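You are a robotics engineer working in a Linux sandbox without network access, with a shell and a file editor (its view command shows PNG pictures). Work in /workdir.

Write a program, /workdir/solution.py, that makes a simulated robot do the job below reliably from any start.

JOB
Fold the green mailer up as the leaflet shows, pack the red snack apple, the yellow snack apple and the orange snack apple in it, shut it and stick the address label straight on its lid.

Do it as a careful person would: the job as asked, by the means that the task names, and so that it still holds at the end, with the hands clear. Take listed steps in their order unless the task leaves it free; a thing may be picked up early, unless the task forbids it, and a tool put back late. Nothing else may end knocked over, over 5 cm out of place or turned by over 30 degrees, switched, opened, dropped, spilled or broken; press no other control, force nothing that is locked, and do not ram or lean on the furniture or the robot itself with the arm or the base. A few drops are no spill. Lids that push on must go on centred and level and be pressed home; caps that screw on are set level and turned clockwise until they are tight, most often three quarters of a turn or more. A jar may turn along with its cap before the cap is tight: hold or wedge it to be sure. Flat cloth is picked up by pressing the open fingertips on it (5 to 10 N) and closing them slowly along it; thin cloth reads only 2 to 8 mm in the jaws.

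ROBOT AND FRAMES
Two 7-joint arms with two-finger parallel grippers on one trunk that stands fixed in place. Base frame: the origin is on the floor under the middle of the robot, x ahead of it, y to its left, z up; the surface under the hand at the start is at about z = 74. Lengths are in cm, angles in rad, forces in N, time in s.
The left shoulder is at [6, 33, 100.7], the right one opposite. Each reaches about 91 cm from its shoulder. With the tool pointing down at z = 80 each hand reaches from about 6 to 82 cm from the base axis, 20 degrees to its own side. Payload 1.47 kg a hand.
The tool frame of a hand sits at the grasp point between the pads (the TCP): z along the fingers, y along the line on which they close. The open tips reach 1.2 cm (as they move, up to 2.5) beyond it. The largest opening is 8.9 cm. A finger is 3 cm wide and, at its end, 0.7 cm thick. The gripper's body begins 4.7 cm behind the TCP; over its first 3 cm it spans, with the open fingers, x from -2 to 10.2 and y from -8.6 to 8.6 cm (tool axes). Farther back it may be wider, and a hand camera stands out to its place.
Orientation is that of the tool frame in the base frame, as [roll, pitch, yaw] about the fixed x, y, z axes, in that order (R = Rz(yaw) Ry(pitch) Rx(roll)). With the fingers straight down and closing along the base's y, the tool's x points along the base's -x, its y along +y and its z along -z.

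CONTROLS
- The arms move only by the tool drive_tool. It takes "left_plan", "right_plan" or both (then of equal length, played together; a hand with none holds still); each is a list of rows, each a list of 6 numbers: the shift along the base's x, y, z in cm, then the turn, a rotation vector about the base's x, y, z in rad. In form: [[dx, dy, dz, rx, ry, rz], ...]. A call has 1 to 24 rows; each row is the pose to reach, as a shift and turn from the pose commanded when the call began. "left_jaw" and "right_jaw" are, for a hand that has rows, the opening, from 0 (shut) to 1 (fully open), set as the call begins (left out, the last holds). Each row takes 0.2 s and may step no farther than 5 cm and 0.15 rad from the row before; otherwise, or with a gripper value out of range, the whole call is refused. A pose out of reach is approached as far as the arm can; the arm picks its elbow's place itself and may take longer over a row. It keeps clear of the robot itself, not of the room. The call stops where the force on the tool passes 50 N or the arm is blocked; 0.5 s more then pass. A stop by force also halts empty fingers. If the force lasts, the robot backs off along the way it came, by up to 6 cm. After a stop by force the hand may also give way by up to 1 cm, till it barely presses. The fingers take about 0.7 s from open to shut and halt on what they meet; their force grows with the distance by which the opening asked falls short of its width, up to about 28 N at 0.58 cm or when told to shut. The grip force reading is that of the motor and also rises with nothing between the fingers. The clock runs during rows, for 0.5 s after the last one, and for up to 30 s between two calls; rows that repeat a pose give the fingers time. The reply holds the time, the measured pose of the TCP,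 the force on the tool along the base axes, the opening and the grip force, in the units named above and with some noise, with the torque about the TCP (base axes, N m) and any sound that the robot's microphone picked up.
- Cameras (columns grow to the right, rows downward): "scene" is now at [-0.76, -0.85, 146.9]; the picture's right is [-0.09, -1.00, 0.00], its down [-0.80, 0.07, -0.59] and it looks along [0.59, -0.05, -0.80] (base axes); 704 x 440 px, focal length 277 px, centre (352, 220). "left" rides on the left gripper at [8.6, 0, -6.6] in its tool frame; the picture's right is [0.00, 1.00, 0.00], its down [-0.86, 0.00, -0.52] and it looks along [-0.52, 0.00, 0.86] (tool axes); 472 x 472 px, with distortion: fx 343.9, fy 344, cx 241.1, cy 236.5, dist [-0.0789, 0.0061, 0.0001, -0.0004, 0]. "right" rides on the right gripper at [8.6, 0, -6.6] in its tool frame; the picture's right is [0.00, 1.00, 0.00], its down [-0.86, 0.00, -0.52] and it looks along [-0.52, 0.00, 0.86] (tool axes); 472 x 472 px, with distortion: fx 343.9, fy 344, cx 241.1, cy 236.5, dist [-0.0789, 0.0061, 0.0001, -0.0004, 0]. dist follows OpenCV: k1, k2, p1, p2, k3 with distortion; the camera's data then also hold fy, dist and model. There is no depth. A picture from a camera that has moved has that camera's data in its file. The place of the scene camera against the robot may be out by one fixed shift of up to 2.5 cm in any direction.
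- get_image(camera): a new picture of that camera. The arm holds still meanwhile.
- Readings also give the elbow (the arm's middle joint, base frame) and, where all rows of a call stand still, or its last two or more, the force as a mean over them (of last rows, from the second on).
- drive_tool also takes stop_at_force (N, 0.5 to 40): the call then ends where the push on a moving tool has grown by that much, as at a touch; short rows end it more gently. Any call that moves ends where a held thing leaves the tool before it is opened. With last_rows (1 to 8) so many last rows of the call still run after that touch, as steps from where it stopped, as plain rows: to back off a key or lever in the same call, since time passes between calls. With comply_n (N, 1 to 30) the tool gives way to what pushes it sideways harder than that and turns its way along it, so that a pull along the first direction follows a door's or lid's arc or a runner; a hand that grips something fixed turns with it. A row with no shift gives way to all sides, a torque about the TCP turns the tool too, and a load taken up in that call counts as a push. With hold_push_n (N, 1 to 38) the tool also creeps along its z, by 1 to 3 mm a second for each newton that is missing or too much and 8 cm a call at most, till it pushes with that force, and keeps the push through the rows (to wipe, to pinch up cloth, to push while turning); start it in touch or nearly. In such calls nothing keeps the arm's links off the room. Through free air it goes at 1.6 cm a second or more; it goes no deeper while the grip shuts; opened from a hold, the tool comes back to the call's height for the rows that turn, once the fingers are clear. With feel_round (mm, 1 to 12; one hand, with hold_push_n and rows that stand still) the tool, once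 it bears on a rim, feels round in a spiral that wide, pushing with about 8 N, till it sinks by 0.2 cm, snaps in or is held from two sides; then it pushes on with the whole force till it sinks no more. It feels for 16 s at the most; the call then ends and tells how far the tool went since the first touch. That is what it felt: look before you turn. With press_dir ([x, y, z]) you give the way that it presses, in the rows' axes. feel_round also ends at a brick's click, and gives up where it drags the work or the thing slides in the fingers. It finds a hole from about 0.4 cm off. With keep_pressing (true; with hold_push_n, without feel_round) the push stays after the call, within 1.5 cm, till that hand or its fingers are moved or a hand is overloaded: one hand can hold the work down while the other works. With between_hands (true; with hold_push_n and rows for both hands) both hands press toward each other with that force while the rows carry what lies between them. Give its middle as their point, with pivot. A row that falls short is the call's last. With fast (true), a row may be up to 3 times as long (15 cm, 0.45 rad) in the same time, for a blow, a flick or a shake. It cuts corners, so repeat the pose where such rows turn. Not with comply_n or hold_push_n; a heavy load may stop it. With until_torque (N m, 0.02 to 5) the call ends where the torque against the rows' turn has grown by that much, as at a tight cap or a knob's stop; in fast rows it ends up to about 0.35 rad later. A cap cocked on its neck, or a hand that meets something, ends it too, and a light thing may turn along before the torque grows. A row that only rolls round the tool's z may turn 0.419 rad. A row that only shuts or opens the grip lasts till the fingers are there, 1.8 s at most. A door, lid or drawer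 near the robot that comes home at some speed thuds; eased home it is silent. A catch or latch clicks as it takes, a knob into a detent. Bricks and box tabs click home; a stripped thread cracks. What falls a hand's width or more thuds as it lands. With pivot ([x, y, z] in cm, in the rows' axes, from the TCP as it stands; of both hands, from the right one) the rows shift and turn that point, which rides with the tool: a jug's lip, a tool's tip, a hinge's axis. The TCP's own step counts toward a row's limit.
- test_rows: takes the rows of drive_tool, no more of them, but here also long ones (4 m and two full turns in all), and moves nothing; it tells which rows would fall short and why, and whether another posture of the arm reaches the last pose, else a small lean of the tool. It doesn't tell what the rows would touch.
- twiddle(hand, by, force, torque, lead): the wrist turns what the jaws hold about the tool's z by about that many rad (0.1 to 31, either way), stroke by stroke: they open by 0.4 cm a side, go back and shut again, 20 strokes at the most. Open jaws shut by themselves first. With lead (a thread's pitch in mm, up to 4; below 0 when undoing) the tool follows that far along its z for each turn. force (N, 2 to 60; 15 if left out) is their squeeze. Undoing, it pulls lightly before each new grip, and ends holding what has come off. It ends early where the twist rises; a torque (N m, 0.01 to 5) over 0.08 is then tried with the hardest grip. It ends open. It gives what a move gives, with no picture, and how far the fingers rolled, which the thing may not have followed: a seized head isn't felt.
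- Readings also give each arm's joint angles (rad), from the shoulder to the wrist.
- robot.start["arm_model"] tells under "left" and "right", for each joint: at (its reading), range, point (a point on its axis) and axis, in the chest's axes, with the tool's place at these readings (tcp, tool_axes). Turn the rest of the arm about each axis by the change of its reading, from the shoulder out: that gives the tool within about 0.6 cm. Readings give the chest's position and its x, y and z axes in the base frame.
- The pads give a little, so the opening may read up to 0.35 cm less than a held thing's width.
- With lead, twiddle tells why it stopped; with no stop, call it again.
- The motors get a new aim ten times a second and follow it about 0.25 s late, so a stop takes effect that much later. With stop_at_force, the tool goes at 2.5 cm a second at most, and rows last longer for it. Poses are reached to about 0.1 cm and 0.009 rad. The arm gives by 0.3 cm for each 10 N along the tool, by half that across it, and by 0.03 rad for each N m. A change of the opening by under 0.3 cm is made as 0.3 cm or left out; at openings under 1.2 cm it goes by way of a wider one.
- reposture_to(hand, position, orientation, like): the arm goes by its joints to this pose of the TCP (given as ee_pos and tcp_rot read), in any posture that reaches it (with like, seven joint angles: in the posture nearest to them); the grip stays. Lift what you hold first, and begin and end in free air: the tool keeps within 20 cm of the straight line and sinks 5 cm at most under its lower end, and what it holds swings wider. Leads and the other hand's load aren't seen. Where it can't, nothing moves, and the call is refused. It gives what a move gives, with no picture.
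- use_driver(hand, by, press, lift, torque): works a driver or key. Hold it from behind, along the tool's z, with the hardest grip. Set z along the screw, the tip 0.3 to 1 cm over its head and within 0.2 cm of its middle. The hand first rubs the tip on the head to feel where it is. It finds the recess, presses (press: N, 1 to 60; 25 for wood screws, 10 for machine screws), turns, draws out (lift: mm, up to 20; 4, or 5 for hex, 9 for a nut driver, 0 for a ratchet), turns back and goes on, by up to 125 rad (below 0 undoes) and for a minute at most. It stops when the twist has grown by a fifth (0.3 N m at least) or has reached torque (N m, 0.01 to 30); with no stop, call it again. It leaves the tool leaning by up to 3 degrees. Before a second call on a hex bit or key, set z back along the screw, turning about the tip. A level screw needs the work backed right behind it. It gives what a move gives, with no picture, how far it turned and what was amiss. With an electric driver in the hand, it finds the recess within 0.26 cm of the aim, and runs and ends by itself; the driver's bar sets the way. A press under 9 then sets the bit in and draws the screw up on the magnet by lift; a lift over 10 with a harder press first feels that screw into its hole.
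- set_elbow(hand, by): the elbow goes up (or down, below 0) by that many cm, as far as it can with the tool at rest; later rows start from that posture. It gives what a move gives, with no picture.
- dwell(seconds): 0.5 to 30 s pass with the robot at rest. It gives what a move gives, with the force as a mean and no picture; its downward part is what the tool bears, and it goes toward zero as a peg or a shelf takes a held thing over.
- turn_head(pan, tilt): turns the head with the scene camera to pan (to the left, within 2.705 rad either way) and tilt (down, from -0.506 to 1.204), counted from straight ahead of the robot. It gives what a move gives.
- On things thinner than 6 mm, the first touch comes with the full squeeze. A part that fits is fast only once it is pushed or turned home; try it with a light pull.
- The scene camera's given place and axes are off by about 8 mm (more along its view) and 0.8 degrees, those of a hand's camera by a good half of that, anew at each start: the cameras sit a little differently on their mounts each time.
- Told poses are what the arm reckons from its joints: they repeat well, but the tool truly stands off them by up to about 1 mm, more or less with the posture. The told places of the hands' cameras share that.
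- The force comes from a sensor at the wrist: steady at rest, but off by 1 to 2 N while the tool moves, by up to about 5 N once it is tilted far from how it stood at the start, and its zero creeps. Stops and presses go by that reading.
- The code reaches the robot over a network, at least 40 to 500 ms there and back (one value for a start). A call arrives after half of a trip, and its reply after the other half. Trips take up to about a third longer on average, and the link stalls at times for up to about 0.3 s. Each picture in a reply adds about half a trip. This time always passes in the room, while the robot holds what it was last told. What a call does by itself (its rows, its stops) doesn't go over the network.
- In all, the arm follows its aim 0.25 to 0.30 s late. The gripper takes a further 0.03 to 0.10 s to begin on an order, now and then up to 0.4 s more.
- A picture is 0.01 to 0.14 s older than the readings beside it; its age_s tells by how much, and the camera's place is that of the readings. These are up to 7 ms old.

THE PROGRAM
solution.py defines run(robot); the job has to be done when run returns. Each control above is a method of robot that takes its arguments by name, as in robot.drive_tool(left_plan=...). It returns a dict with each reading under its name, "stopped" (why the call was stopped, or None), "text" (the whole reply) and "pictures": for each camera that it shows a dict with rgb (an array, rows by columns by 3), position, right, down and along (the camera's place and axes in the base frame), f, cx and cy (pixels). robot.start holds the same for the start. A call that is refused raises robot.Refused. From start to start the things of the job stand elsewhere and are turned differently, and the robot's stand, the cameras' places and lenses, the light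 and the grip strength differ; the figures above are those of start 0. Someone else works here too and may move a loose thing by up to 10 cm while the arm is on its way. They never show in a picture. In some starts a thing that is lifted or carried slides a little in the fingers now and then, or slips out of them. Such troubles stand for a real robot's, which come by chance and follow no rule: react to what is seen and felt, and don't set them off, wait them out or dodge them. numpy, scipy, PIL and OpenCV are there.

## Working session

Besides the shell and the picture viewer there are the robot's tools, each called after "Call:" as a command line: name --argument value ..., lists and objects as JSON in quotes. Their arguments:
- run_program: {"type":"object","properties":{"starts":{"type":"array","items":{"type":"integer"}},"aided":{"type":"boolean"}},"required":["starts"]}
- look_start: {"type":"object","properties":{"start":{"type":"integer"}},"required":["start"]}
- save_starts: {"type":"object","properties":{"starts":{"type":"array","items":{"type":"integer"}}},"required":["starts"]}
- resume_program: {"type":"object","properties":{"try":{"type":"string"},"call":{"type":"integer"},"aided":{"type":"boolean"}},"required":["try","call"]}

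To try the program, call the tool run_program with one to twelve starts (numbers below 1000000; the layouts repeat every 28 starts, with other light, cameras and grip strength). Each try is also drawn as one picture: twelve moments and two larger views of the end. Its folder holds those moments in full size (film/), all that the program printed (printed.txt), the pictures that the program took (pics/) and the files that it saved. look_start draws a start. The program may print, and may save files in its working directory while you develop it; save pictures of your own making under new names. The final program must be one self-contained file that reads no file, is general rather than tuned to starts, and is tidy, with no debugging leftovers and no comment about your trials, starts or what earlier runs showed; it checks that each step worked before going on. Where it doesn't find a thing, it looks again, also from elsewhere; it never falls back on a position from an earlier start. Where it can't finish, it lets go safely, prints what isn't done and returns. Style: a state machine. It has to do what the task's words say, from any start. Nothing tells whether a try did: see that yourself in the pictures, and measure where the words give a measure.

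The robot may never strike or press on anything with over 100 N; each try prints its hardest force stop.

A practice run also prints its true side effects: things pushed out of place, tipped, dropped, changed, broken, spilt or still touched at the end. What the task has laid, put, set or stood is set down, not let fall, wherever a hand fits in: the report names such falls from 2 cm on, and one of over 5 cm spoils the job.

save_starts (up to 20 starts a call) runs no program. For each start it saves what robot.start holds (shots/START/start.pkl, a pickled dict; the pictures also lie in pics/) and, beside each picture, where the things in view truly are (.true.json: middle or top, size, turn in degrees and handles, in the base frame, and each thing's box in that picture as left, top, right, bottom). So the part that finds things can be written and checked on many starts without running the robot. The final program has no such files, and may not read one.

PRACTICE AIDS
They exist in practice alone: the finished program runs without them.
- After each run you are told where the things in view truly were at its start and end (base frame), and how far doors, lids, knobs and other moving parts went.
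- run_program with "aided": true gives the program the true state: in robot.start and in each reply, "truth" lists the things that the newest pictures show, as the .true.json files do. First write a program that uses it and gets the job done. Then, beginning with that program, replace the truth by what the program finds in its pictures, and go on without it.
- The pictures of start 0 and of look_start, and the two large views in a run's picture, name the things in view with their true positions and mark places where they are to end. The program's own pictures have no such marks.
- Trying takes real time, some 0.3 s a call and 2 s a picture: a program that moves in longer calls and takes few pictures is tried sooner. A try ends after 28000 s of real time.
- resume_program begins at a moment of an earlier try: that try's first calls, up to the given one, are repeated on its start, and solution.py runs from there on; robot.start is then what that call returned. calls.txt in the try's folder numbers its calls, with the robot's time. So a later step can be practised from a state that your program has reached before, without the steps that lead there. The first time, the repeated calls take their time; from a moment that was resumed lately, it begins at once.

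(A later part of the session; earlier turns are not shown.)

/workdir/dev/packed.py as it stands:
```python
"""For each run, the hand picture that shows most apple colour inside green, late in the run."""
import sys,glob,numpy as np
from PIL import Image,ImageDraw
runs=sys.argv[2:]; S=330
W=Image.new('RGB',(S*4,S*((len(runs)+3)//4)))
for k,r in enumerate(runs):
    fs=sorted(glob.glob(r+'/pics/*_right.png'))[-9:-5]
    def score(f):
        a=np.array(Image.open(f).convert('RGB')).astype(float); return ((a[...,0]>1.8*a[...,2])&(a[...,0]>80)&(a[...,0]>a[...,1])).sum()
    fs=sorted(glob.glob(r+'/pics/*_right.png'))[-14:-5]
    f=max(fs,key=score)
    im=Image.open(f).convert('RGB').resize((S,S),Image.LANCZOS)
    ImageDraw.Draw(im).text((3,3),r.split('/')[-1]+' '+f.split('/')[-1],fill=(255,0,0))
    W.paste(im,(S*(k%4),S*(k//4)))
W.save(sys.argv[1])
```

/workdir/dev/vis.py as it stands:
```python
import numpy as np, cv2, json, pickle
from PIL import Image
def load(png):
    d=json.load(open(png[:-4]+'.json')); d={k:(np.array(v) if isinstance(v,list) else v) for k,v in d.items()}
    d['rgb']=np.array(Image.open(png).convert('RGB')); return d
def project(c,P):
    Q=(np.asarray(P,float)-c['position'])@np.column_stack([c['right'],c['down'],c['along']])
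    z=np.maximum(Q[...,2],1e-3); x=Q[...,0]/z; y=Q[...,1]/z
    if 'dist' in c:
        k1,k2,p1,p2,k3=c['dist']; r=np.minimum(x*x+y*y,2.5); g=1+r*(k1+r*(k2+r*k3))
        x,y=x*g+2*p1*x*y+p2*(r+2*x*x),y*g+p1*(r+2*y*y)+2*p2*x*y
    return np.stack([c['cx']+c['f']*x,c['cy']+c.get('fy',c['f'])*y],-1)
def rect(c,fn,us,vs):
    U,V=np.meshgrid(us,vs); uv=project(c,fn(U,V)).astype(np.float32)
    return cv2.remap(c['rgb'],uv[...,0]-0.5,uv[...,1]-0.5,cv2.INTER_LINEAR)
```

Call:
run_program --starts '[242,232,233,237,246,247,239,228,231,241,249,225]' --aided false

```text
start 242: the program ran to its end; ended at 1549 s after 741 calls; force stops 4, the hardest at 50 N; side effects: none; picture: runs/070_start242/film.png
truly, at the start (base frame, cm): green mailer middle [70.0, -12.4, 74.1], turned 82.0 degrees; snack apple middle [37.6, -45.4, 76.5], turned 63.0 degrees; green mailer inside top [69.6, -12.4, 74.3], turned 82.0 degrees; snack apple middle [54.7, -51.9, 76.6], turned -42.0 degrees; snack apple middle [52.5, -40.3, 76.6], turned 176.0 degrees; address label middle [41.8, 11.5, 81.5], turned -102.0 degrees; label feeder middle [45.0, 10.8, 77.7], turned -102.0 degrees; green mailer tuck flap middle [42.9, -8.5, 74.1], turned to -0.0 degrees (shut 90.0, open 0.0); green mailer right lid wing middle [53.3, 1.9, 74.1], turned to 0.0 degrees (shut 90.0, open 0.0); green mailer lid middle [51.7, -9.8, 74.1], turned to -0.0 degrees (shut 90.0, open 0.0); green mailer left lid wing middle [50.0, -21.5, 74.1], turned to 0.0 degrees (shut 90.0, open 0.0); green mailer left back ear middle [59.1, -23.6, 74.1], turned to 0.0 degrees (shut 90.0, open 0.0); green mailer right back ear middle [62.7, 1.4, 74.1], turned to 0.0 degrees (shut 90.0, open 0.0); green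 mailer back wall middle [60.8, -11.1, 74.1], turned to -0.0 degrees (shut 90.0, open 0.0); green mailer left inner wall middle [67.0, -33.5, 74.1], turned to 0.0 degrees (shut 90.0, open 0.0); green mailer left wall top middle [67.5, -29.9, 74.1], turned to 0.0 degrees (shut 90.0, open 0.0)
truly, at the end (base frame, cm): address label middle [44.9, -19.4, 81.0], turned -101.0 degrees; green mailer right wall top middle [43.3, -27.5, 81.1], turned to 86.0 degrees (shut 90.0, open 0.0); green mailer right lid wing middle [43.7, -26.6, 78.2], turned to 91.5 degrees (shut 90.0, open 0.0); green mailer right outer wall middle [43.3, -27.8, 77.6], turned to 89.6 degrees (shut 90.0, open 0.0); green mailer right front ear middle [40.1, -26.8, 77.5], turned to 89.5 degrees (shut 90.0, open 0.0); green mailer right inner wall middle [43.4, -27.1, 77.7], turned to 93.4 degrees (shut 90.0, open 0.0); green mailer lid middle [45.3, -17.6, 80.8], turned to 91.5 degrees (shut 90.0, open 0.0); green mailer front wall middle [39.4, -16.5, 77.6], turned to 89.4 degrees (shut 90.0, open 0.0); green mailer tuck flap middle [39.7, -16.6, 77.5], turned to 88.1 degrees (shut 90.0, open 0.0); green mailer back wall middle [51.0, -18.7, 77.6], turned to 90.8 degrees (shut 90.0, open 0.0)
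truly, parts that move: green mailer tuck flap turns from 90 (shut) to 0 (open) degrees: -0 at the start, -0 to 112.3 on the way, 88.1 at the end; green mailer right lid wing turns from 90 (shut) to 0 (open) degrees: 0 at the start, -3.3 to 172 on the way, 91.5 at the end; green mailer lid turns from 90 (shut) to 0 (open) degrees: -0 at the start, -1.7 to 91.5 on the way, 91.5 at the end; green mailer left lid wing turns from 90 (shut) to 0 (open) degrees: 0 at the start, -2.3 to 172 on the way, 94.4 at the end; green mailer left back ear turns from 90 (shut) to 0 (open) degrees: 0 at the start, 0 to 172 on the way, 89.5 at the end; green mailer right back ear turns from 90 (shut) to 0 (open) degrees: 0 at the start, -0.1 to 172 on the way, 89.5 at the end; green mailer back wall turns from 90 (shut) to 0 (open) degrees: -0 at the start, -1 to 121.3 on the way, 90.8 at the end; green mailer left inner wall turns from 90 (shut) to 0 (open) degrees: 0 at the start, -0.1 to 109.2 on the way, 93.3 at the end
slide: stopped in row 5 (right hand): the force on the tool passed its limit at 50 N (the readings are from after the stop); the commanded pose is now the measured one
slide: stopped in row 10 (right hand): the force on the tool passed its limit at 50 N (the readings are from after the stop); the commanded pose is now the measured one
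front wall: stopped in row 6 (right hand): the force on the tool passed its limit at 50 N (the readings are from after the stop); the commanded pose is now the measured one
front wall: stopped in row 6 (right hand): the force on the tool passed its limit at 50 N (the readings are from after the stop); the commanded pose is now the measured one
The mailer is folded, packed, shut and labelled.

start 232: the program ran to its end; ended at 1032 s after 567 calls; force stops 0; side effects: none; picture: runs/070_start232/film.png
truly, at the start (base frame, cm): green mailer middle [50.8, 8.8, 74.1], turned -95.0 degrees; snack apple middle [42.3, -13.4, 76.6], turned -105.0 degrees; green mailer inside top [51.2, 8.8, 74.3], turned -95.0 degrees; snack apple middle [50.6, -23.7, 76.6], turned 142.0 degrees; snack apple middle [69.3, -23.0, 76.6], turned 130.0 degrees; address label middle [67.6, 39.3, 81.5], turned -124.0 degrees; green mailer left front ear middle [42.7, 22.2, 74.1], turned to -0.0 degrees (shut 90.0, open 0.0); green mailer right inner wall middle [49.0, -12.4, 74.1], turned to -0.0 degrees (shut 90.0, open 0.0); green mailer right wall top middle [49.3, -8.7, 74.1], turned to -0.0 degrees (shut 90.0, open 0.0); green mailer left outer wall middle [52.0, 22.6, 74.1], turned to -0.0 degrees (shut 90.0, open 0.0); green mailer front wall middle [41.5, 9.6, 74.1], turned to 0.0 degrees (shut 90.0, open 0.0); green mailer left wall top middle [52.4, 26.4, 74.1], turned to 0.0 degrees (shut 90.0, open 0.0); green mailer right outer wall middle [49.6, -4.9, 74.1], turned to -0.0 degrees (shut 90.0, open 0.0); green mailer right front ear middle [40.5, -2.9, 74.1], turned to -0.0 degrees (shut 90.0, open 0.0); green mailer left inner wall middle [52.7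, 30.1, 74.1], turned to 0.0 degrees (shut 90.0, open 0.0); green mailer left back ear middle [61.1, 20.6, 74.1], turned to 0.0 degrees (shut 90.0, open 0.0)
truly, at the end (base frame, cm): address label middle [48.0, -3.5, 81.0], turned -102.0 degrees; green mailer right wall top middle [46.1, -11.5, 81.1], turned to 87.7 degrees (shut 90.0, open 0.0)
truly, parts that move: green mailer left front ear turns from 90 (shut) to 0 (open) degrees: -0 at the start, -78.8 to 172 on the way, 89.5 at the end; green mailer right inner wall turns from 90 (shut) to 0 (open) degrees: -0 at the start, -0 to 108.6 on the way, 91.6 at the end; green mailer right wall top turns from 90 (shut) to 0 (open) degrees: -0 at the start, -0 to 99.6 on the way, 87.7 at the end; green mailer left outer wall turns from 90 (shut) to 0 (open) degrees: -0 at the start, -0 to 90.5 on the way, 89.6 at the end; green mailer front wall turns from 90 (shut) to 0 (open) degrees: 0 at the start, -4 to 161.8 on the way, 89.4 at the end; green mailer left wall top turns from 90 (shut) to 0 (open) degrees: 0 at the start, 0 to 99.2 on the way, 87.4 at the end; green mailer right outer wall turns from 90 (shut) to 0 (open) degrees: -0 at the start, -0 to 90.4 on the way, 89.6 at the end; green mailer right front ear turns from 90 (shut) to 0 (open) degrees: -0 at the start, -78.8 to 172 on the way, 89.5 at the end
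The mailer is folded, packed, shut and labelled.

start 233: the program ran to its end; ended at 986 s after 581 calls; force stops 0; side effects: none; picture: runs/070_start233/film.png
truly, at the start (base frame, cm): green mailer middle [54.5, 8.8, 74.1], turned -102.0 degrees; snack apple middle [47.5, -33.2, 76.5], turned 149.0 degrees; green mailer inside top [54.9, 8.7, 74.3], turned -102.0 degrees; snack apple middle [63.2, -27.5, 76.6], turned -23.0 degrees; snack apple middle [69.9, -16.4, 76.6], turned -100.0 degrees; address label middle [60.2, 43.2, 81.5], turned -122.0 degrees; green mailer right inner wall middle [49.9, -12.0, 74.1], turned to 0.0 degrees (shut 90.0, open 0.0); green mailer right wall top middle [50.7, -8.4, 74.1], turned to 0.0 degrees (shut 90.0, open 0.0); green mailer right outer wall middle [51.5, -4.7, 74.1], turned to -0.0 degrees (shut 90.0, open 0.0); green mailer right front ear middle [42.8, -1.6, 74.1], turned to -0.0 degrees (shut 90.0, open 0.0); green mailer left front ear middle [48.2, 23.1, 74.1], turned to -0.0 degrees (shut 90.0, open 0.0); green mailer right back ear middle [60.8, -5.5, 74.1], turned to 0.0 degrees (shut 90.0, open 0.0); green mailer front wall middle [45.4, 10.8, 74.1], turned to 0.0 degrees (shut 90.0, open 0.0); green mailer left outer wall middle [57.5, 22.2, 74.1], turned to -0.0 degrees (shut 90.0, open 0.0); green mailer left wall top middle [58.3, 25.9, 74.1], turned to 0.0 degrees (shut 90.0, open 0.0); green mailer left inner wall middle [59.1, 29.6, 74.1], turned to 0.0 degrees (shut 90.0, open 0.0)
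truly, at the end (base frame, cm): address label middle [49.4, -9.5, 81.0], turned -100.0 degrees; green mailer right wall top middle [48.0, -17.7, 81.1], turned to 89.0 degrees (shut 90.0, open 0.0); green mailer right front ear middle [44.7, -17.0, 77.5], turned to 89.5 degrees (shut 90.0, open 0.0); green mailer right outer wall middle [47.9, -18.0, 77.6], turned to 89.6 degrees (shut 90.0, open 0.0); green mailer right lid wing middle [48.3, -16.8, 78.2], turned to 92.7 degrees (shut 90.0, open 0.0); green mailer right inner wall middle [48.0, -17.3, 77.7], turned to 90.4 degrees (shut 90.0, open 0.0)
truly, parts that move: green mailer right inner wall turns from 90 (shut) to 0 (open) degrees: 0 at the start, 0 to 108.4 on the way, 90.4 at the end; green mailer right wall top turns from 90 (shut) to 0 (open) degrees: 0 at the start, 0 to 99.7 on the way, 89 at the end; green mailer right outer wall turns from 90 (shut) to 0 (open) degrees: -0 at the start, -0 to 90.4 on the way, 89.6 at the end; green mailer right front ear turns from 90 (shut) to 0 (open) degrees: -0 at the start, -78.9 to 172 on the way, 89.5 at the end; green mailer left front ear turns from 90 (shut) to 0 (open) degrees: -0 at the start, -78.9 to 172 on the way, 89.5 at the end; green mailer right back ear turns from 90 (shut) to 0 (open) degrees: 0 at the start, 0 to 172 on the way, 89.5 at the end; green mailer front wall turns from 90 (shut) to 0 (open) degrees: 0 at the start, -3.8 to 161.7 on the way, 89.4 at the end; green mailer left outer wall turns from 90 (shut) to 0 (open) degrees: -0 at the start, -0 to 90.4 on the way, 89.6 at the end
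The mailer is folded, packed, shut and labelled.

start 237: the program ran to its end; ended at 1037 s after 564 calls; force stops 0; side effects: none; picture: runs/070_start237/film.png
truly, at the start (base frame, cm): green mailer middle [51.3, -2.9, 74.1], turned -68.0 degrees; snack apple middle [42.5, -24.5, 76.5], turned 174.0 degrees; green mailer inside top [51.7, -2.8, 74.3], turned -68.0 degrees; snack apple middle [71.4, -30.2, 76.6], turned 171.0 degrees; snack apple middle [72.8, -17.0, 76.6], turned -82.0 degrees; address label middle [56.7, 40.0, 81.5], turned -63.0 degrees; green mailer left outer wall middle [46.2, 9.9, 74.1], turned to -0.0 degrees (shut 90.0, open 0.0); green mailer left wall top middle [44.8, 13.4, 74.1], turned to 0.0 degrees (shut 90.0, open 0.0); green mailer left inner wall middle [43.4, 16.9, 74.1], turned to 0.0 degrees (shut 90.0, open 0.0); green mailer left front ear middle [38.0, 5.4, 74.1], turned to -0.0 degrees (shut 90.0, open 0.0); green mailer left back ear middle [55.2, 12.3, 74.1], turned to 0.0 degrees (shut 90.0, open 0.0); green mailer front wall middle [42.6, -6.4, 74.1], turned to 0.0 degrees (shut 90.0, open 0.0); green mailer back wall middle [60.0, 0.6, 74.1], turned to -0.0 degrees (shut 90.0, open 0.0); green mailer right front ear middle [47.4, -18.1, 74.1], turned to -0.0 degrees (shut 90.0, open 0.0); green mailer right inner wall middle [59.2, -22.7, 74.1], turned to 0.0 degrees (shut 90.0, open 0.0); green mailer left lid wing middle [64.2, 14.9, 74.1], turned to 0.0 degrees (shut 90.0, open 0.0)
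truly, at the end (base frame, cm): address label middle [48.3, -9.2, 81.0], turned -101.0 degrees; green mailer right wall top middle [46.5, -17.3, 81.1], turned to 88.3 degrees (shut 90.0, open 0.0); green mailer right outer wall middle [46.4, -17.6, 77.6], turned to 89.6 degrees (shut 90.0, open 0.0); green mailer right lid wing middle [46.8, -16.3, 78.2], turned to 93.5 degrees (shut 90.0, open 0.0); label feeder middle [59.7, 41.4, 77.7], turned -63.0 degrees; green mailer right inner wall middle [46.6, -16.9, 77.7], turned to 91.1 degrees (shut 90.0, open 0.0)
truly, parts that move: green mailer left outer wall turns from 90 (shut) to 0 (open) degrees: -0 at the start, -0 to 90.5 on the way, 89.6 at the end; green mailer left wall top turns from 90 (shut) to 0 (open) degrees: 0 at the start, 0 to 99.3 on the way, 87.6 at the end; green mailer left inner wall turns from 90 (shut) to 0 (open) degrees: 0 at the start, 0 to 109.2 on the way, 91.8 at the end; green mailer left front ear turns from 90 (shut) to 0 (open) degrees: -0 at the start, -78.9 to 172 on the way, 89.5 at the end; green mailer left back ear turns from 90 (shut) to 0 (open) degrees: 0 at the start, 0 to 172 on the way, 89.5 at the end; green mailer front wall turns from 90 (shut) to 0 (open) degrees: 0 at the start, -3.8 to 161.7 on the way, 89.4 at the end; green mailer back wall turns from 90 (shut) to 0 (open) degrees: -0 at the start, -0.7 to 121.9 on the way, 90.8 at the end; green mailer right front ear turns from 90 (shut) to 0 (open) degrees: -0 at the start, -78.9 to 172 on the way, 89.5 at the end
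The mailer is folded, packed, shut and labelled.

start 246: the program ran to its end; ended at 1049 s after 591 calls; force stops 0; side effects: none; picture: runs/070_start246/film.png
truly, at the start (base frame, cm): green mailer middle [40.6, 1.0, 74.1], turned -107.0 degrees; snack apple middle [41.6, -29.5, 76.5], turned -11.0 degrees; green mailer inside top [41.0, 0.8, 74.3], turned -107.0 degrees; snack apple middle [44.9, -41.6, 76.6], turned 139.0 degrees; snack apple middle [63.9, -26.2, 76.6], turned -154.0 degrees; address label middle [39.4, 36.9, 81.5], turned -106.0 degrees; green mailer right lid wing middle [54.9, -15.7, 74.1], turned to 0.0 degrees (shut 90.0, open 0.0); green mailer right back ear middle [45.7, -13.8, 74.1], turned to 0.0 degrees (shut 90.0, open 0.0); green mailer right inner wall middle [34.3, -19.4, 74.1], turned to 0.0 degrees (shut 90.0, open 0.0); green mailer right wall top middle [35.4, -15.9, 74.1], turned to 0.0 degrees (shut 90.0, open 0.0); green mailer left front ear middle [35.5, 15.7, 74.1], turned to -0.0 degrees (shut 90.0, open 0.0); green mailer right outer wall middle [36.5, -12.2, 74.1], turned to -0.0 degrees (shut 90.0, open 0.0); green mailer left outer wall middle [44.6, 14.1, 74.1], turned to -0.0 degrees (shut 90.0, open 0.0); green mailer front wall middle [31.7, 3.7, 74.1], turned to 0.0 degrees (shut 90.0, open 0.0); green mailer left wall top middle [45.7, 17.8, 74.1], turned to 0.0 degrees (shut 90.0, open 0.0); green mailer left inner wall middle [46.8, 21.3, 74.1], turned to 0.0 degrees (shut 90.0, open 0.0)
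truly, at the end (base frame, cm): address label middle [48.3, -9.5, 81.0], turned -102.0 degrees; label feeder middle [42.6, 35.9, 77.7], turned -105.0 degrees; green mailer right wall top middle [46.7, -17.6, 81.1], turned to 86.9 degrees (shut 90.0, open 0.0); green mailer right front ear middle [43.5, -16.9, 77.5], turned to 89.5 degrees (shut 90.0, open 0.0); green mailer right outer wall middle [46.6, -17.9, 77.6], turned to 89.6 degrees (shut 90.0, open 0.0); green mailer right lid wing middle [47.0, -16.7, 78.2], turned to 92.7 degrees (shut 90.0, open 0.0); green mailer right inner wall middle [46.8, -17.2, 77.7], turned to 92.5 degrees (shut 90.0, open 0.0)
truly, parts that move: green mailer right lid wing turns from 90 (shut) to 0 (open) degrees: 0 at the start, -2.3 to 172 on the way, 92.7 at the end; green mailer right back ear turns from 90 (shut) to 0 (open) degrees: 0 at the start, 0 to 172 on the way, 89.5 at the end; green mailer right inner wall turns from 90 (shut) to 0 (open) degrees: 0 at the start, 0 to 109.3 on the way, 92.5 at the end; green mailer right wall top turns from 90 (shut) to 0 (open) degrees: 0 at the start, 0 to 99.6 on the way, 86.9 at the end; green mailer left front ear turns from 90 (shut) to 0 (open) degrees: -0 at the start, -78.1 to 170.9 on the way, 89.5 at the end; green mailer right outer wall turns from 90 (shut) to 0 (open) degrees: -0 at the start, -0 to 90.4 on the way, 89.6 at the end; green mailer left outer wall turns from 90 (shut) to 0 (open) degrees: -0 at the start, -0 to 90.4 on the way, 89.6 at the end; green mailer front wall turns from 90 (shut) to 0 (open) degrees: 0 at the start, -3.9 to 161.4 on the way, 89.4 at the end
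The mailer is folded, packed, shut and labelled.

start 247: the program ran to its end; ended at 1021 s after 563 calls; force stops 0; side effects: none; picture: runs/070_start247/film.png
truly, at the start (base frame, cm): green mailer middle [51.6, 2.5, 74.1], turned -115.0 degrees; snack apple middle [39.2, -26.7, 76.5], turned 68.0 degrees; green mailer inside top [51.9, 2.3, 74.3], turned -115.0 degrees; snack apple middle [66.5, -38.1, 76.6], turned -177.0 degrees; snack apple middle [49.9, -41.9, 76.6], turned 176.0 degrees; address label middle [61.7, 35.0, 81.5], turned -88.0 degrees; green mailer left front ear middle [48.5, 17.8, 74.1], turned to -0.0 degrees (shut 90.0, open 0.0); green mailer front wall middle [43.1, 6.4, 74.1], turned to 0.0 degrees (shut 90.0, open 0.0); green mailer left outer wall middle [57.4, 15.0, 74.1], turned to -0.0 degrees (shut 90.0, open 0.0); green mailer left wall top middle [58.9, 18.4, 74.1], turned to 0.0 degrees (shut 90.0, open 0.0); green mailer left inner wall middle [60.5, 21.8, 74.1], turned to 0.0 degrees (shut 90.0, open 0.0); green mailer right front ear middle [37.9, -5.1, 74.1], turned to -0.0 degrees (shut 90.0, open 0.0); green mailer right inner wall middle [42.7, -16.9, 74.1], turned to 0.0 degrees (shut 90.0, open 0.0); green mailer left back ear middle [65.2, 10.1, 74.1], turned to 0.0 degrees (shut 90.0, open 0.0); green mailer back wall middle [60.1, -1.4, 74.1], turned to -0.0 degrees (shut 90.0, open 0.0); green mailer right wall top middle [44.2, -13.5, 74.1], turned to 0.0 degrees (shut 90.0, open 0.0)
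truly, at the end (base frame, cm): address label middle [47.5, -9.3, 81.0], turned -101.0 degrees; green mailer right wall top middle [45.9, -17.3, 81.1], turned to 89.1 degrees (shut 90.0, open 0.0); green mailer right outer wall middle [45.9, -17.7, 77.6], turned to 89.6 degrees (shut 90.0, open 0.0); green mailer right front ear middle [42.7, -16.7, 77.5], turned to 89.5 degrees (shut 90.0, open 0.0); green mailer right lid wing middle [46.3, -16.4, 78.2], turned to 93.0 degrees (shut 90.0, open 0.0); green mailer right inner wall middle [46.0, -17.0, 77.7], turned to 90.3 degrees (shut 90.0, open 0.0)
truly, parts that move: green mailer left front ear turns from 90 (shut) to 0 (open) degrees: -0 at the start, -77.9 to 172 on the way, 89.5 at the end; green mailer front wall turns from 90 (shut) to 0 (open) degrees: 0 at the start, -3.7 to 161.4 on the way, 89.4 at the end; green mailer left outer wall turns from 90 (shut) to 0 (open) degrees: -0 at the start, -0 to 90.4 on the way, 89.6 at the end; green mailer left wall top turns from 90 (shut) to 0 (open) degrees: 0 at the start, 0 to 98.2 on the way, 84 at the end; green mailer left inner wall turns from 90 (shut) to 0 (open) degrees: 0 at the start, 0 to 109 on the way, 95.4 at the end; green mailer right front ear turns from 90 (shut) to 0 (open) degrees: -0 at the start, -77.9 to 172 on the way, 89.5 at the end; green mailer right inner wall turns from 90 (shut) to 0 (open) degrees: 0 at the start, 0 to 108.5 on the way, 90.3 at the end; green mailer left back ear turns from 90 (shut) to 0 (open) degrees: 0 at the start, 0 to 172 on the way, 89.5 at the end
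The mailer is folded, packed, shut and labelled.

start 239: the program ran to its end; ended at 1084 s after 616 calls; force stops 0; side effects: none; picture: runs/070_start239/film.png
truly, at the start (base frame, cm): green mailer middle [57.3, 5.6, 74.1], turned -107.0 degrees; snack apple middle [54.0, -25.6, 76.5], turned -129.0 degrees; green mailer inside top [57.6, 5.5, 74.3], turned -107.0 degrees; snack apple middle [74.8, -24.6, 76.6], turned -130.0 degrees; snack apple middle [82.1, -15.6, 76.6], turned -87.0 degrees; address label middle [59.8, 41.7, 81.5], turned -102.0 degrees; green mailer right inner wall middle [51.0, -14.7, 74.1], turned to 0.0 degrees (shut 90.0, open 0.0); green mailer right wall top middle [52.1, -11.2, 74.1], turned to 0.0 degrees (shut 90.0, open 0.0); green mailer right front ear middle [44.7, -3.7, 74.1], turned to -0.0 degrees (shut 90.0, open 0.0); green mailer right outer wall middle [53.2, -7.6, 74.1], turned to -0.0 degrees (shut 90.0, open 0.0); green mailer left front ear middle [52.2, 20.4, 74.1], turned to -0.0 degrees (shut 90.0, open 0.0); green mailer front wall middle [48.3, 8.4, 74.1], turned to 0.0 degrees (shut 90.0, open 0.0); green mailer right back ear middle [62.3, -9.2, 74.1], turned to 0.0 degrees (shut 90.0, open 0.0); green mailer left outer wall middle [61.3, 18.8, 74.1], turned to -0.0 degrees (shut 90.0, open 0.0); green mailer left wall top middle [62.4, 22.4, 74.1], turned to 0.0 degrees (shut 90.0, open 0.0); green mailer left inner wall middle [63.5, 26.0, 74.1], turned to 0.0 degrees (shut 90.0, open 0.0)
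truly, at the end (base frame, cm): address label middle [50.3, -7.6, 81.0], turned -101.0 degrees; green mailer right wall top middle [48.8, -15.5, 81.1], turned to 87.2 degrees (shut 90.0, open 0.0); green mailer right outer wall middle [48.7, -15.8, 77.6], turned to 89.6 degrees (shut 90.0, open 0.0)
truly, parts that move: green mailer right inner wall turns from 90 (shut) to 0 (open) degrees: 0 at the start, 0 to 108.9 on the way, 92.2 at the end; green mailer right wall top turns from 90 (shut) to 0 (open) degrees: 0 at the start, 0 to 99.6 on the way, 87.2 at the end; green mailer right front ear turns from 90 (shut) to 0 (open) degrees: -0 at the start, -78.7 to 172 on the way, 89.5 at the end; green mailer right outer wall turns from 90 (shut) to 0 (open) degrees: -0 at the start, -0 to 90.4 on the way, 89.6 at the end; green mailer left front ear turns from 90 (shut) to 0 (open) degrees: -0 at the start, -78.7 to 172 on the way, 89.5 at the end; green mailer front wall turns from 90 (shut) to 0 (open) degrees: 0 at the start, -4.1 to 161.6 on the way, 89.4 at the end; green mailer right back ear turns from 90 (shut) to 0 (open) degrees: 0 at the start, 0 to 172 on the way, 89.5 at the end; green mailer left outer wall turns from 90 (shut) to 0 (open) degrees: -0 at the start, -0 to 90.4 on the way, 89.6 at the end
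slide: the blank did not follow the fingers
The mailer is folded, packed, shut and labelled.

start 228: the program ran to its end; ended at 1035 s after 552 calls; force stops 0; side effects: none; picture: runs/070_start228/film.png
truly, at the start (base frame, cm): green mailer middle [56.2, -4.4, 74.1], turned -103.0 degrees; snack apple middle [45.7, -35.6, 76.5], turned 31.0 degrees; green mailer inside top [56.6, -4.5, 74.3], turned -103.0 degrees; snack apple middle [65.3, -33.3, 76.6], turned -41.0 degrees; snack apple middle [77.6, -27.2, 76.6], turned -41.0 degrees; address label middle [54.7, 29.1, 81.5], turned -95.0 degrees; green mailer right inner wall middle [51.5, -25.2, 74.1], turned to 0.0 degrees (shut 90.0, open 0.0); green mailer right wall top middle [52.3, -21.5, 74.1], turned to 0.0 degrees (shut 90.0, open 0.0); green mailer left front ear middle [50.0, 10.0, 74.1], turned to -0.0 degrees (shut 90.0, open 0.0); green mailer right back ear middle [62.4, -18.7, 74.1], turned to 0.0 degrees (shut 90.0, open 0.0); green mailer right outer wall middle [53.2, -17.8, 74.1], turned to -0.0 degrees (shut 90.0, open 0.0); green mailer right lid wing middle [71.7, -20.0, 74.1], turned to 0.0 degrees (shut 90.0, open 0.0); label feeder middle [58.0, 28.8, 77.7], turned -95.0 degrees; green mailer left outer wall middle [59.3, 9.1, 74.1], turned to -0.0 degrees (shut 90.0, open 0.0); green mailer left wall top middle [60.1, 12.8, 74.1], turned to 0.0 degrees (shut 90.0, open 0.0); green mailer front wall middle [47.1, -2.3, 74.1], turned to 0.0 degrees (shut 90.0, open 0.0)
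truly, at the end (base frame, cm): address label middle [47.9, -9.5, 81.0], turned -102.0 degrees; green mailer right wall top middle [46.2, -17.5, 81.1], turned to 89.2 degrees (shut 90.0, open 0.0); green mailer right outer wall middle [46.1, -17.8, 77.6], turned to 89.6 degrees (shut 90.0, open 0.0); green mailer right lid wing middle [46.5, -16.6, 78.2], turned to 93.6 degrees (shut 90.0, open 0.0); green mailer right inner wall middle [46.3, -17.1, 77.7], turned to 90.2 degrees (shut 90.0, open 0.0); label feeder middle [58.0, 28.7, 77.7], turned -95.0 degrees
truly, parts that move: green mailer right inner wall turns from 90 (shut) to 0 (open) degrees: 0 at the start, 0 to 109.5 on the way, 90.2 at the end; green mailer right wall top turns from 90 (shut) to 0 (open) degrees: 0 at the start, 0 to 99.5 on the way, 89.2 at the end; green mailer left front ear turns from 90 (shut) to 0 (open) degrees: -0 at the start, -78.9 to 172 on the way, 89.5 at the end; green mailer right back ear turns from 90 (shut) to 0 (open) degrees: 0 at the start, 0 to 172 on the way, 89.5 at the end; green mailer right outer wall turns from 90 (shut) to 0 (open) degrees: -0 at the start, -0 to 90.4 on the way, 89.6 at the end; green mailer right lid wing turns from 90 (shut) to 0 (open) degrees: 0 at the start, -3.3 to 172 on the way, 93.6 at the end; green mailer left outer wall turns from 90 (shut) to 0 (open) degrees: -0 at the start, -0.1 to 90.4 on the way, 89.6 at the end; green mailer left wall top turns from 90 (shut) to 0 (open) degrees: 0 at the start, 0 to 99.3 on the way, 87.4 at the end
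The mailer is folded, packed, shut and labelled.

start 231: the program ran to its end; ended at 922 s after 554 calls; force stops 0; side effects: none; picture: runs/070_start231/film.png
truly, at the start (base frame, cm): green mailer middle [48.4, 3.6, 74.1], turned -105.0 degrees; snack apple middle [48.1, -34.6, 76.5], turned -3.0 degrees; green mailer inside top [48.8, 3.4, 74.3], turned -105.0 degrees; snack apple middle [62.7, -37.9, 76.6], turned -105.0 degrees; snack apple middle [61.8, -20.2, 76.6], turned -143.0 degrees; address label middle [60.8, 35.1, 81.5], turned -94.0 degrees; green mailer front wall middle [39.4, 6.0, 74.1], turned to 0.0 degrees (shut 90.0, open 0.0); green mailer left front ear middle [42.8, 18.2, 74.1], turned to -0.0 degrees (shut 90.0, open 0.0); green mailer left outer wall middle [52.0, 16.9, 74.1], turned to -0.0 degrees (shut 90.0, open 0.0); green mailer left wall top middle [53.0, 20.5, 74.1], turned to 0.0 degrees (shut 90.0, open 0.0); green mailer left back ear middle [60.6, 13.3, 74.1], turned to 0.0 degrees (shut 90.0, open 0.0); green mailer left inner wall middle [54.0, 24.1, 74.1], turned to 0.0 degrees (shut 90.0, open 0.0); green mailer back wall middle [57.4, 1.1, 74.1], turned to -0.0 degrees (shut 90.0, open 0.0); green mailer right inner wall middle [42.8, -17.0, 74.1], turned to 0.0 degrees (shut 90.0, open 0.0); green mailer right front ear middle [36.2, -6.2, 74.1], turned to -0.0 degrees (shut 90.0, open 0.0); green mailer right lid wing middle [63.2, -12.7, 74.1], turned to 0.0 degrees (shut 90.0, open 0.0)
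truly, at the end (base frame, cm): address label middle [48.6, -9.4, 81.0], turned -102.0 degrees; green mailer right wall top middle [46.8, -17.3, 81.1], turned to 84.9 degrees (shut 90.0, open 0.0); green mailer right outer wall middle [46.8, -17.7, 77.6], turned to 89.6 degrees (shut 90.0, open 0.0); green mailer right lid wing middle [47.1, -16.6, 78.2], turned to 90.0 degrees (shut 90.0, open 0.0); green mailer right inner wall middle [46.9, -17.0, 77.7], turned to 94.5 degrees (shut 90.0, open 0.0)
truly, parts that move: green mailer front wall turns from 90 (shut) to 0 (open) degrees: 0 at the start, -3.9 to 161.7 on the way, 89.4 at the end; green mailer left front ear turns from 90 (shut) to 0 (open) degrees: -0 at the start, -78.8 to 172 on the way, 89.5 at the end; green mailer left outer wall turns from 90 (shut) to 0 (open) degrees: -0 at the start, -0.1 to 90.4 on the way, 89.6 at the end; green mailer left wall top turns from 90 (shut) to 0 (open) degrees: 0 at the start, 0 to 99 on the way, 85.2 at the end; green mailer left back ear turns from 90 (shut) to 0 (open) degrees: 0 at the start, 0 to 172 on the way, 89.5 at the end; green mailer left inner wall turns from 90 (shut) to 0 (open) degrees: 0 at the start, 0 to 109.4 on the way, 94.2 at the end; green mailer back wall turns from 90 (shut) to 0 (open) degrees: -0 at the start, -0.7 to 121.7 on the way, 90.8 at the end; green mailer right inner wall turns from 90 (shut) to 0 (open) degrees: 0 at the start, 0 to 100.4 on the way, 94.5 at the end
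The mailer is folded, packed, shut and labelled.

start 241: the program ran to its end; ended at 940 s after 553 calls; force stops 0; side effects: none; picture: runs/070_start241/film.png
truly, at the start (base frame, cm): green mailer middle [49.3, -7.3, 74.1], turned -81.0 degrees; snack apple middle [37.4, -34.1, 76.5], turned 63.0 degrees; green mailer inside top [49.7, -7.3, 74.3], turned -81.0 degrees; snack apple middle [58.0, -45.2, 76.6], turned -148.0 degrees; snack apple middle [67.7, -35.4, 76.6], turned -114.0 degrees; address label middle [50.2, 28.4, 81.5], turned -124.0 degrees; green mailer right inner wall middle [52.7, -28.4, 74.1], turned to 0.0 degrees (shut 90.0, open 0.0); green mailer right front ear middle [42.2, -21.3, 74.1], turned to -0.0 degrees (shut 90.0, open 0.0); green mailer right wall top middle [52.1, -24.7, 74.1], turned to 0.0 degrees (shut 90.0, open 0.0); green mailer right outer wall middle [51.5, -21.0, 74.1], turned to -0.0 degrees (shut 90.0, open 0.0); green mailer left outer wall middle [47.1, 6.3, 74.1], turned to -0.0 degrees (shut 90.0, open 0.0); green mailer left front ear middle [38.2, 3.7, 74.1], turned to -0.0 degrees (shut 90.0, open 0.0); green mailer left wall top middle [46.5, 10.0, 74.1], turned to 0.0 degrees (shut 90.0, open 0.0); green mailer front wall middle [40.1, -8.8, 74.1], turned to 0.0 degrees (shut 90.0, open 0.0); green mailer left back ear middle [56.4, 6.6, 74.1], turned to 0.0 degrees (shut 90.0, open 0.0); green mailer left inner wall middle [45.9, 13.7, 74.1], turned to 0.0 degrees (shut 90.0, open 0.0)
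truly, at the end (base frame, cm): address label middle [48.1, -9.5, 81.0], turned -101.0 degrees; green mailer right wall top middle [46.6, -17.7, 81.1], turned to 85.2 degrees (shut 90.0, open 0.0); label feeder middle [52.9, 26.6, 77.7], turned -123.0 degrees; green mailer right outer wall middle [46.5, -18.0, 77.6], turned to 89.6 degrees (shut 90.0, open 0.0); green mailer right lid wing middle [46.9, -16.8, 78.2], turned to 92.9 degrees (shut 90.0, open 0.0); green mailer right inner wall middle [46.6, -17.3, 77.7], turned to 94.1 degrees (shut 90.0, open 0.0)
truly, parts that move: green mailer right inner wall turns from 90 (shut) to 0 (open) degrees: 0 at the start, 0 to 108.9 on the way, 94.1 at the end; green mailer right front ear turns from 90 (shut) to 0 (open) degrees: -0 at the start, -78.8 to 172 on the way, 89.5 at the end; green mailer right wall top turns from 90 (shut) to 0 (open) degrees: 0 at the start, 0 to 99.7 on the way, 85.2 at the end; green mailer right outer wall turns from 90 (shut) to 0 (open) degrees: -0 at the start, -0 to 90.4 on the way, 89.6 at the end; green mailer left outer wall turns from 90 (shut) to 0 (open) degrees: -0 at the start, -0 to 90.4 on the way, 89.6 at the end; green mailer left front ear turns from 90 (shut) to 0 (open) degrees: -0 at the start, -78.8 to 172 on the way, 89.5 at the end; green mailer left wall top turns from 90 (shut) to 0 (open) degrees: 0 at the start, 0 to 99.4 on the way, 87.8 at the end; green mailer front wall turns from 90 (shut) to 0 (open) degrees: 0 at the start, -4.1 to 161.7 on the way, 89.4 at the end
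The mailer is folded, packed, shut and labelled.

start 249: the program ran to its end; ended at 1087 s after 560 calls; force stops 0; side effects: none; picture: runs/070_start249/film.png
truly, at the start (base frame, cm): green mailer middle [48.9, -3.2, 74.1], turned -55.0 degrees; snack apple middle [45.4, -44.1, 76.5], turned 125.0 degrees; green mailer inside top [49.2, -3.0, 74.3], turned -55.0 degrees; snack apple middle [61.4, -28.0, 76.6], turned 17.0 degrees; snack apple middle [70.4, -27.5, 76.6], turned -20.0 degrees; address label middle [47.9, 37.6, 81.5], turned -107.0 degrees; green mailer right front ear middle [48.5, -18.9, 74.1], turned to -0.0 degrees (shut 90.0, open 0.0); green mailer left outer wall middle [41.1, 8.1, 74.1], turned to -0.0 degrees (shut 90.0, open 0.0); green mailer left wall top middle [38.9, 11.3, 74.1], turned to 0.0 degrees (shut 90.0, open 0.0); green mailer left front ear middle [34.1, 2.0, 74.1], turned to -0.0 degrees (shut 90.0, open 0.0); green mailer left inner wall middle [36.8, 14.3, 74.1], turned to 0.0 degrees (shut 90.0, open 0.0); green mailer right inner wall middle [61.0, -20.8, 74.1], turned to 0.0 degrees (shut 90.0, open 0.0); green mailer right wall top middle [58.9, -17.7, 74.1], turned to 0.0 degrees (shut 90.0, open 0.0); green mailer left back ear middle [49.3, 12.4, 74.1], turned to 0.0 degrees (shut 90.0, open 0.0); green mailer right outer wall middle [56.7, -14.6, 74.1], turned to -0.0 degrees (shut 90.0, open 0.0); green mailer front wall middle [41.2, -8.5, 74.1], turned to 0.0 degrees (shut 90.0, open 0.0)
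truly, at the end (base frame, cm): address label middle [47.6, -9.4, 81.0], turned -102.0 degrees; label feeder middle [51.0, 36.6, 77.7], turned -107.0 degrees; green mailer right wall top middle [46.0, -17.6, 81.1], turned to 89.9 degrees (shut 90.0, open 0.0); green mailer right outer wall middle [45.9, -17.9, 77.6], turned to 89.6 degrees (shut 90.0, open 0.0); green mailer right lid wing middle [46.3, -16.6, 78.3], turned to 94.0 degrees (shut 90.0, open 0.0); green mailer right inner wall middle [46.0, -17.2, 77.7], turned to 89.5 degrees (shut 90.0, open 0.0)
truly, parts that move: green mailer right front ear turns from 90 (shut) to 0 (open) degrees: -0 at the start, -78.8 to 172 on the way, 89.5 at the end; green mailer left outer wall turns from 90 (shut) to 0 (open) degrees: -0 at the start, -0 to 90.4 on the way, 89.6 at the end; green mailer left wall top turns from 90 (shut) to 0 (open) degrees: 0 at the start, 0 to 99.4 on the way, 85 at the end; green mailer left front ear turns from 90 (shut) to 0 (open) degrees: -0 at the start, -78.8 to 172 on the way, 89.5 at the end; green mailer left inner wall turns from 90 (shut) to 0 (open) degrees: 0 at the start, 0 to 108.3 on the way, 94.4 at the end; green mailer right inner wall turns from 90 (shut) to 0 (open) degrees: 0 at the start, -0.1 to 109.4 on the way, 89.5 at the end; green mailer right wall top turns from 90 (shut) to 0 (open) degrees: 0 at the start, -0.1 to 99.4 on the way, 89.9 at the end; green mailer left back ear turns from 90 (shut) to 0 (open) degrees: 0 at the start, 0 to 172 on the way, 89.5 at the end
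The mailer is folded, packed, shut and labelled.

start 225: the program ran to its end; ended at 1079 s after 543 calls; force stops 0; side effects: none; picture: runs/070_start225/film.png
truly, at the start (base frame, cm): green mailer middle [55.0, -10.7, 74.1], turned -100.0 degrees; snack apple middle [42.9, -32.6, 76.5], turned 164.0 degrees; green mailer inside top [55.4, -10.8, 74.3], turned -100.0 degrees; snack apple middle [57.2, -40.8, 76.6], turned 25.0 degrees; snack apple middle [78.2, -30.3, 76.6], turned 38.0 degrees; address label middle [62.0, 31.3, 81.5], turned -116.0 degrees; green mailer right front ear middle [43.7, -21.5, 74.1], turned to -0.0 degrees (shut 90.0, open 0.0); green mailer left front ear middle [48.2, 3.4, 74.1], turned to -0.0 degrees (shut 90.0, open 0.0); green mailer right inner wall middle [51.2, -31.7, 74.1], turned to 0.0 degrees (shut 90.0, open 0.0); green mailer right wall top middle [51.9, -28.0, 74.1], turned to 0.0 degrees (shut 90.0, open 0.0); green mailer right outer wall middle [52.5, -24.3, 74.1], turned to -0.0 degrees (shut 90.0, open 0.0); green mailer front wall middle [45.8, -9.0, 74.1], turned to 0.0 degrees (shut 90.0, open 0.0); green mailer left outer wall middle [57.5, 2.9, 74.1], turned to -0.0 degrees (shut 90.0, open 0.0); green mailer left wall top middle [58.1, 6.6, 74.1], turned to 0.0 degrees (shut 90.0, open 0.0); green mailer left inner wall middle [58.8, 10.3, 74.1], turned to 0.0 degrees (shut 90.0, open 0.0); green mailer right back ear middle [61.8, -24.8, 74.1], turned to 0.0 degrees (shut 90.0, open 0.0)
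truly, at the end (base frame, cm): address label middle [47.9, -9.4, 81.0], turned -101.0 degrees; green mailer right wall top middle [46.3, -17.5, 81.1], turned to 83.9 degrees (shut 90.0, open 0.0); green mailer right outer wall middle [46.2, -17.8, 77.6], turned to 89.6 degrees (shut 90.0, open 0.0); green mailer right lid wing middle [46.6, -16.5, 78.3], turned to 93.9 degrees (shut 90.0, open 0.0); green mailer right inner wall middle [46.3, -17.1, 77.7], turned to 95.5 degrees (shut 90.0, open 0.0)
truly, parts that move: green mailer right front ear turns from 90 (shut) to 0 (open) degrees: -0 at the start, -78.6 to 172 on the way, 89.5 at the end; green mailer left front ear turns from 90 (shut) to 0 (open) degrees: -0 at the start, -78.6 to 172 on the way, 89.5 at the end; green mailer right inner wall turns from 90 (shut) to 0 (open) degrees: 0 at the start, 0 to 108.3 on the way, 95.5 at the end; green mailer right wall top turns from 90 (shut) to 0 (open) degrees: 0 at the start, 0 to 99.6 on the way, 83.9 at the end; green mailer right outer wall turns from 90 (shut) to 0 (open) degrees: -0 at the start, -0 to 90.4 on the way, 89.6 at the end; green mailer front wall turns from 90 (shut) to 0 (open) degrees: 0 at the start, -3.7 to 161.5 on the way, 89.4 at the end; green mailer left outer wall turns from 90 (shut) to 0 (open) degrees: -0 at the start, -0 to 90.4 on the way, 89.6 at the end; green mailer left wall top turns from 90 (shut) to 0 (open) degrees: 0 at the start, 0 to 99.6 on the way, 87.3 at the end
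The mailer is folded, packed, shut and labelled.
```

```bash
cd /workdir; cmp solution.py solution_ctx16b.py.bak && echo same; timeout 120 python3 dev/skew.py dev/m.png runs/070_start*; timeout 120 python3 dev/packed.py dev/m2.png runs/070_start*
```

```text
same
070_start225 skew 0.3 deg size 10.4x10.6 back margin 0.74 to right end 4.0
070_start228 skew 0.5 deg size 10.0x10.2 back margin 0.80 to right end 3.9
070_start231 skew 0.4 deg size 10.3x10.7 back margin 0.65 to right end 3.8
070_start232 skew -0.1 deg size 10.2x10.4 back margin 0.56 to right end 3.9
070_start233 skew -1.1 deg size 9.8x9.8 back margin 0.93 to right end 3.9
070_start237 skew 0.1 deg size 10.2x10.4 back margin 0.67 to right end 4.0
070_start239 skew 0.5 deg size 10.4x10.7 back margin 0.77 to right end 3.8
070_start241 skew 0.7 deg size 9.9x10.1 back margin 0.83 to right end 4.0
070_start242 skew -0.0 deg size 9.8x9.8 back margin 0.77 to right end 3.8
070_start246 skew 0.2 deg size 9.8x9.9 back margin 0.81 to right end 3.9
070_start247 skew -0.1 deg size 10.6x10.8 back margin 0.88 to right end 3.9
070_start249 skew 0.3 deg size 10.0x10.2 back margin 0.83 to right end 4.0
```

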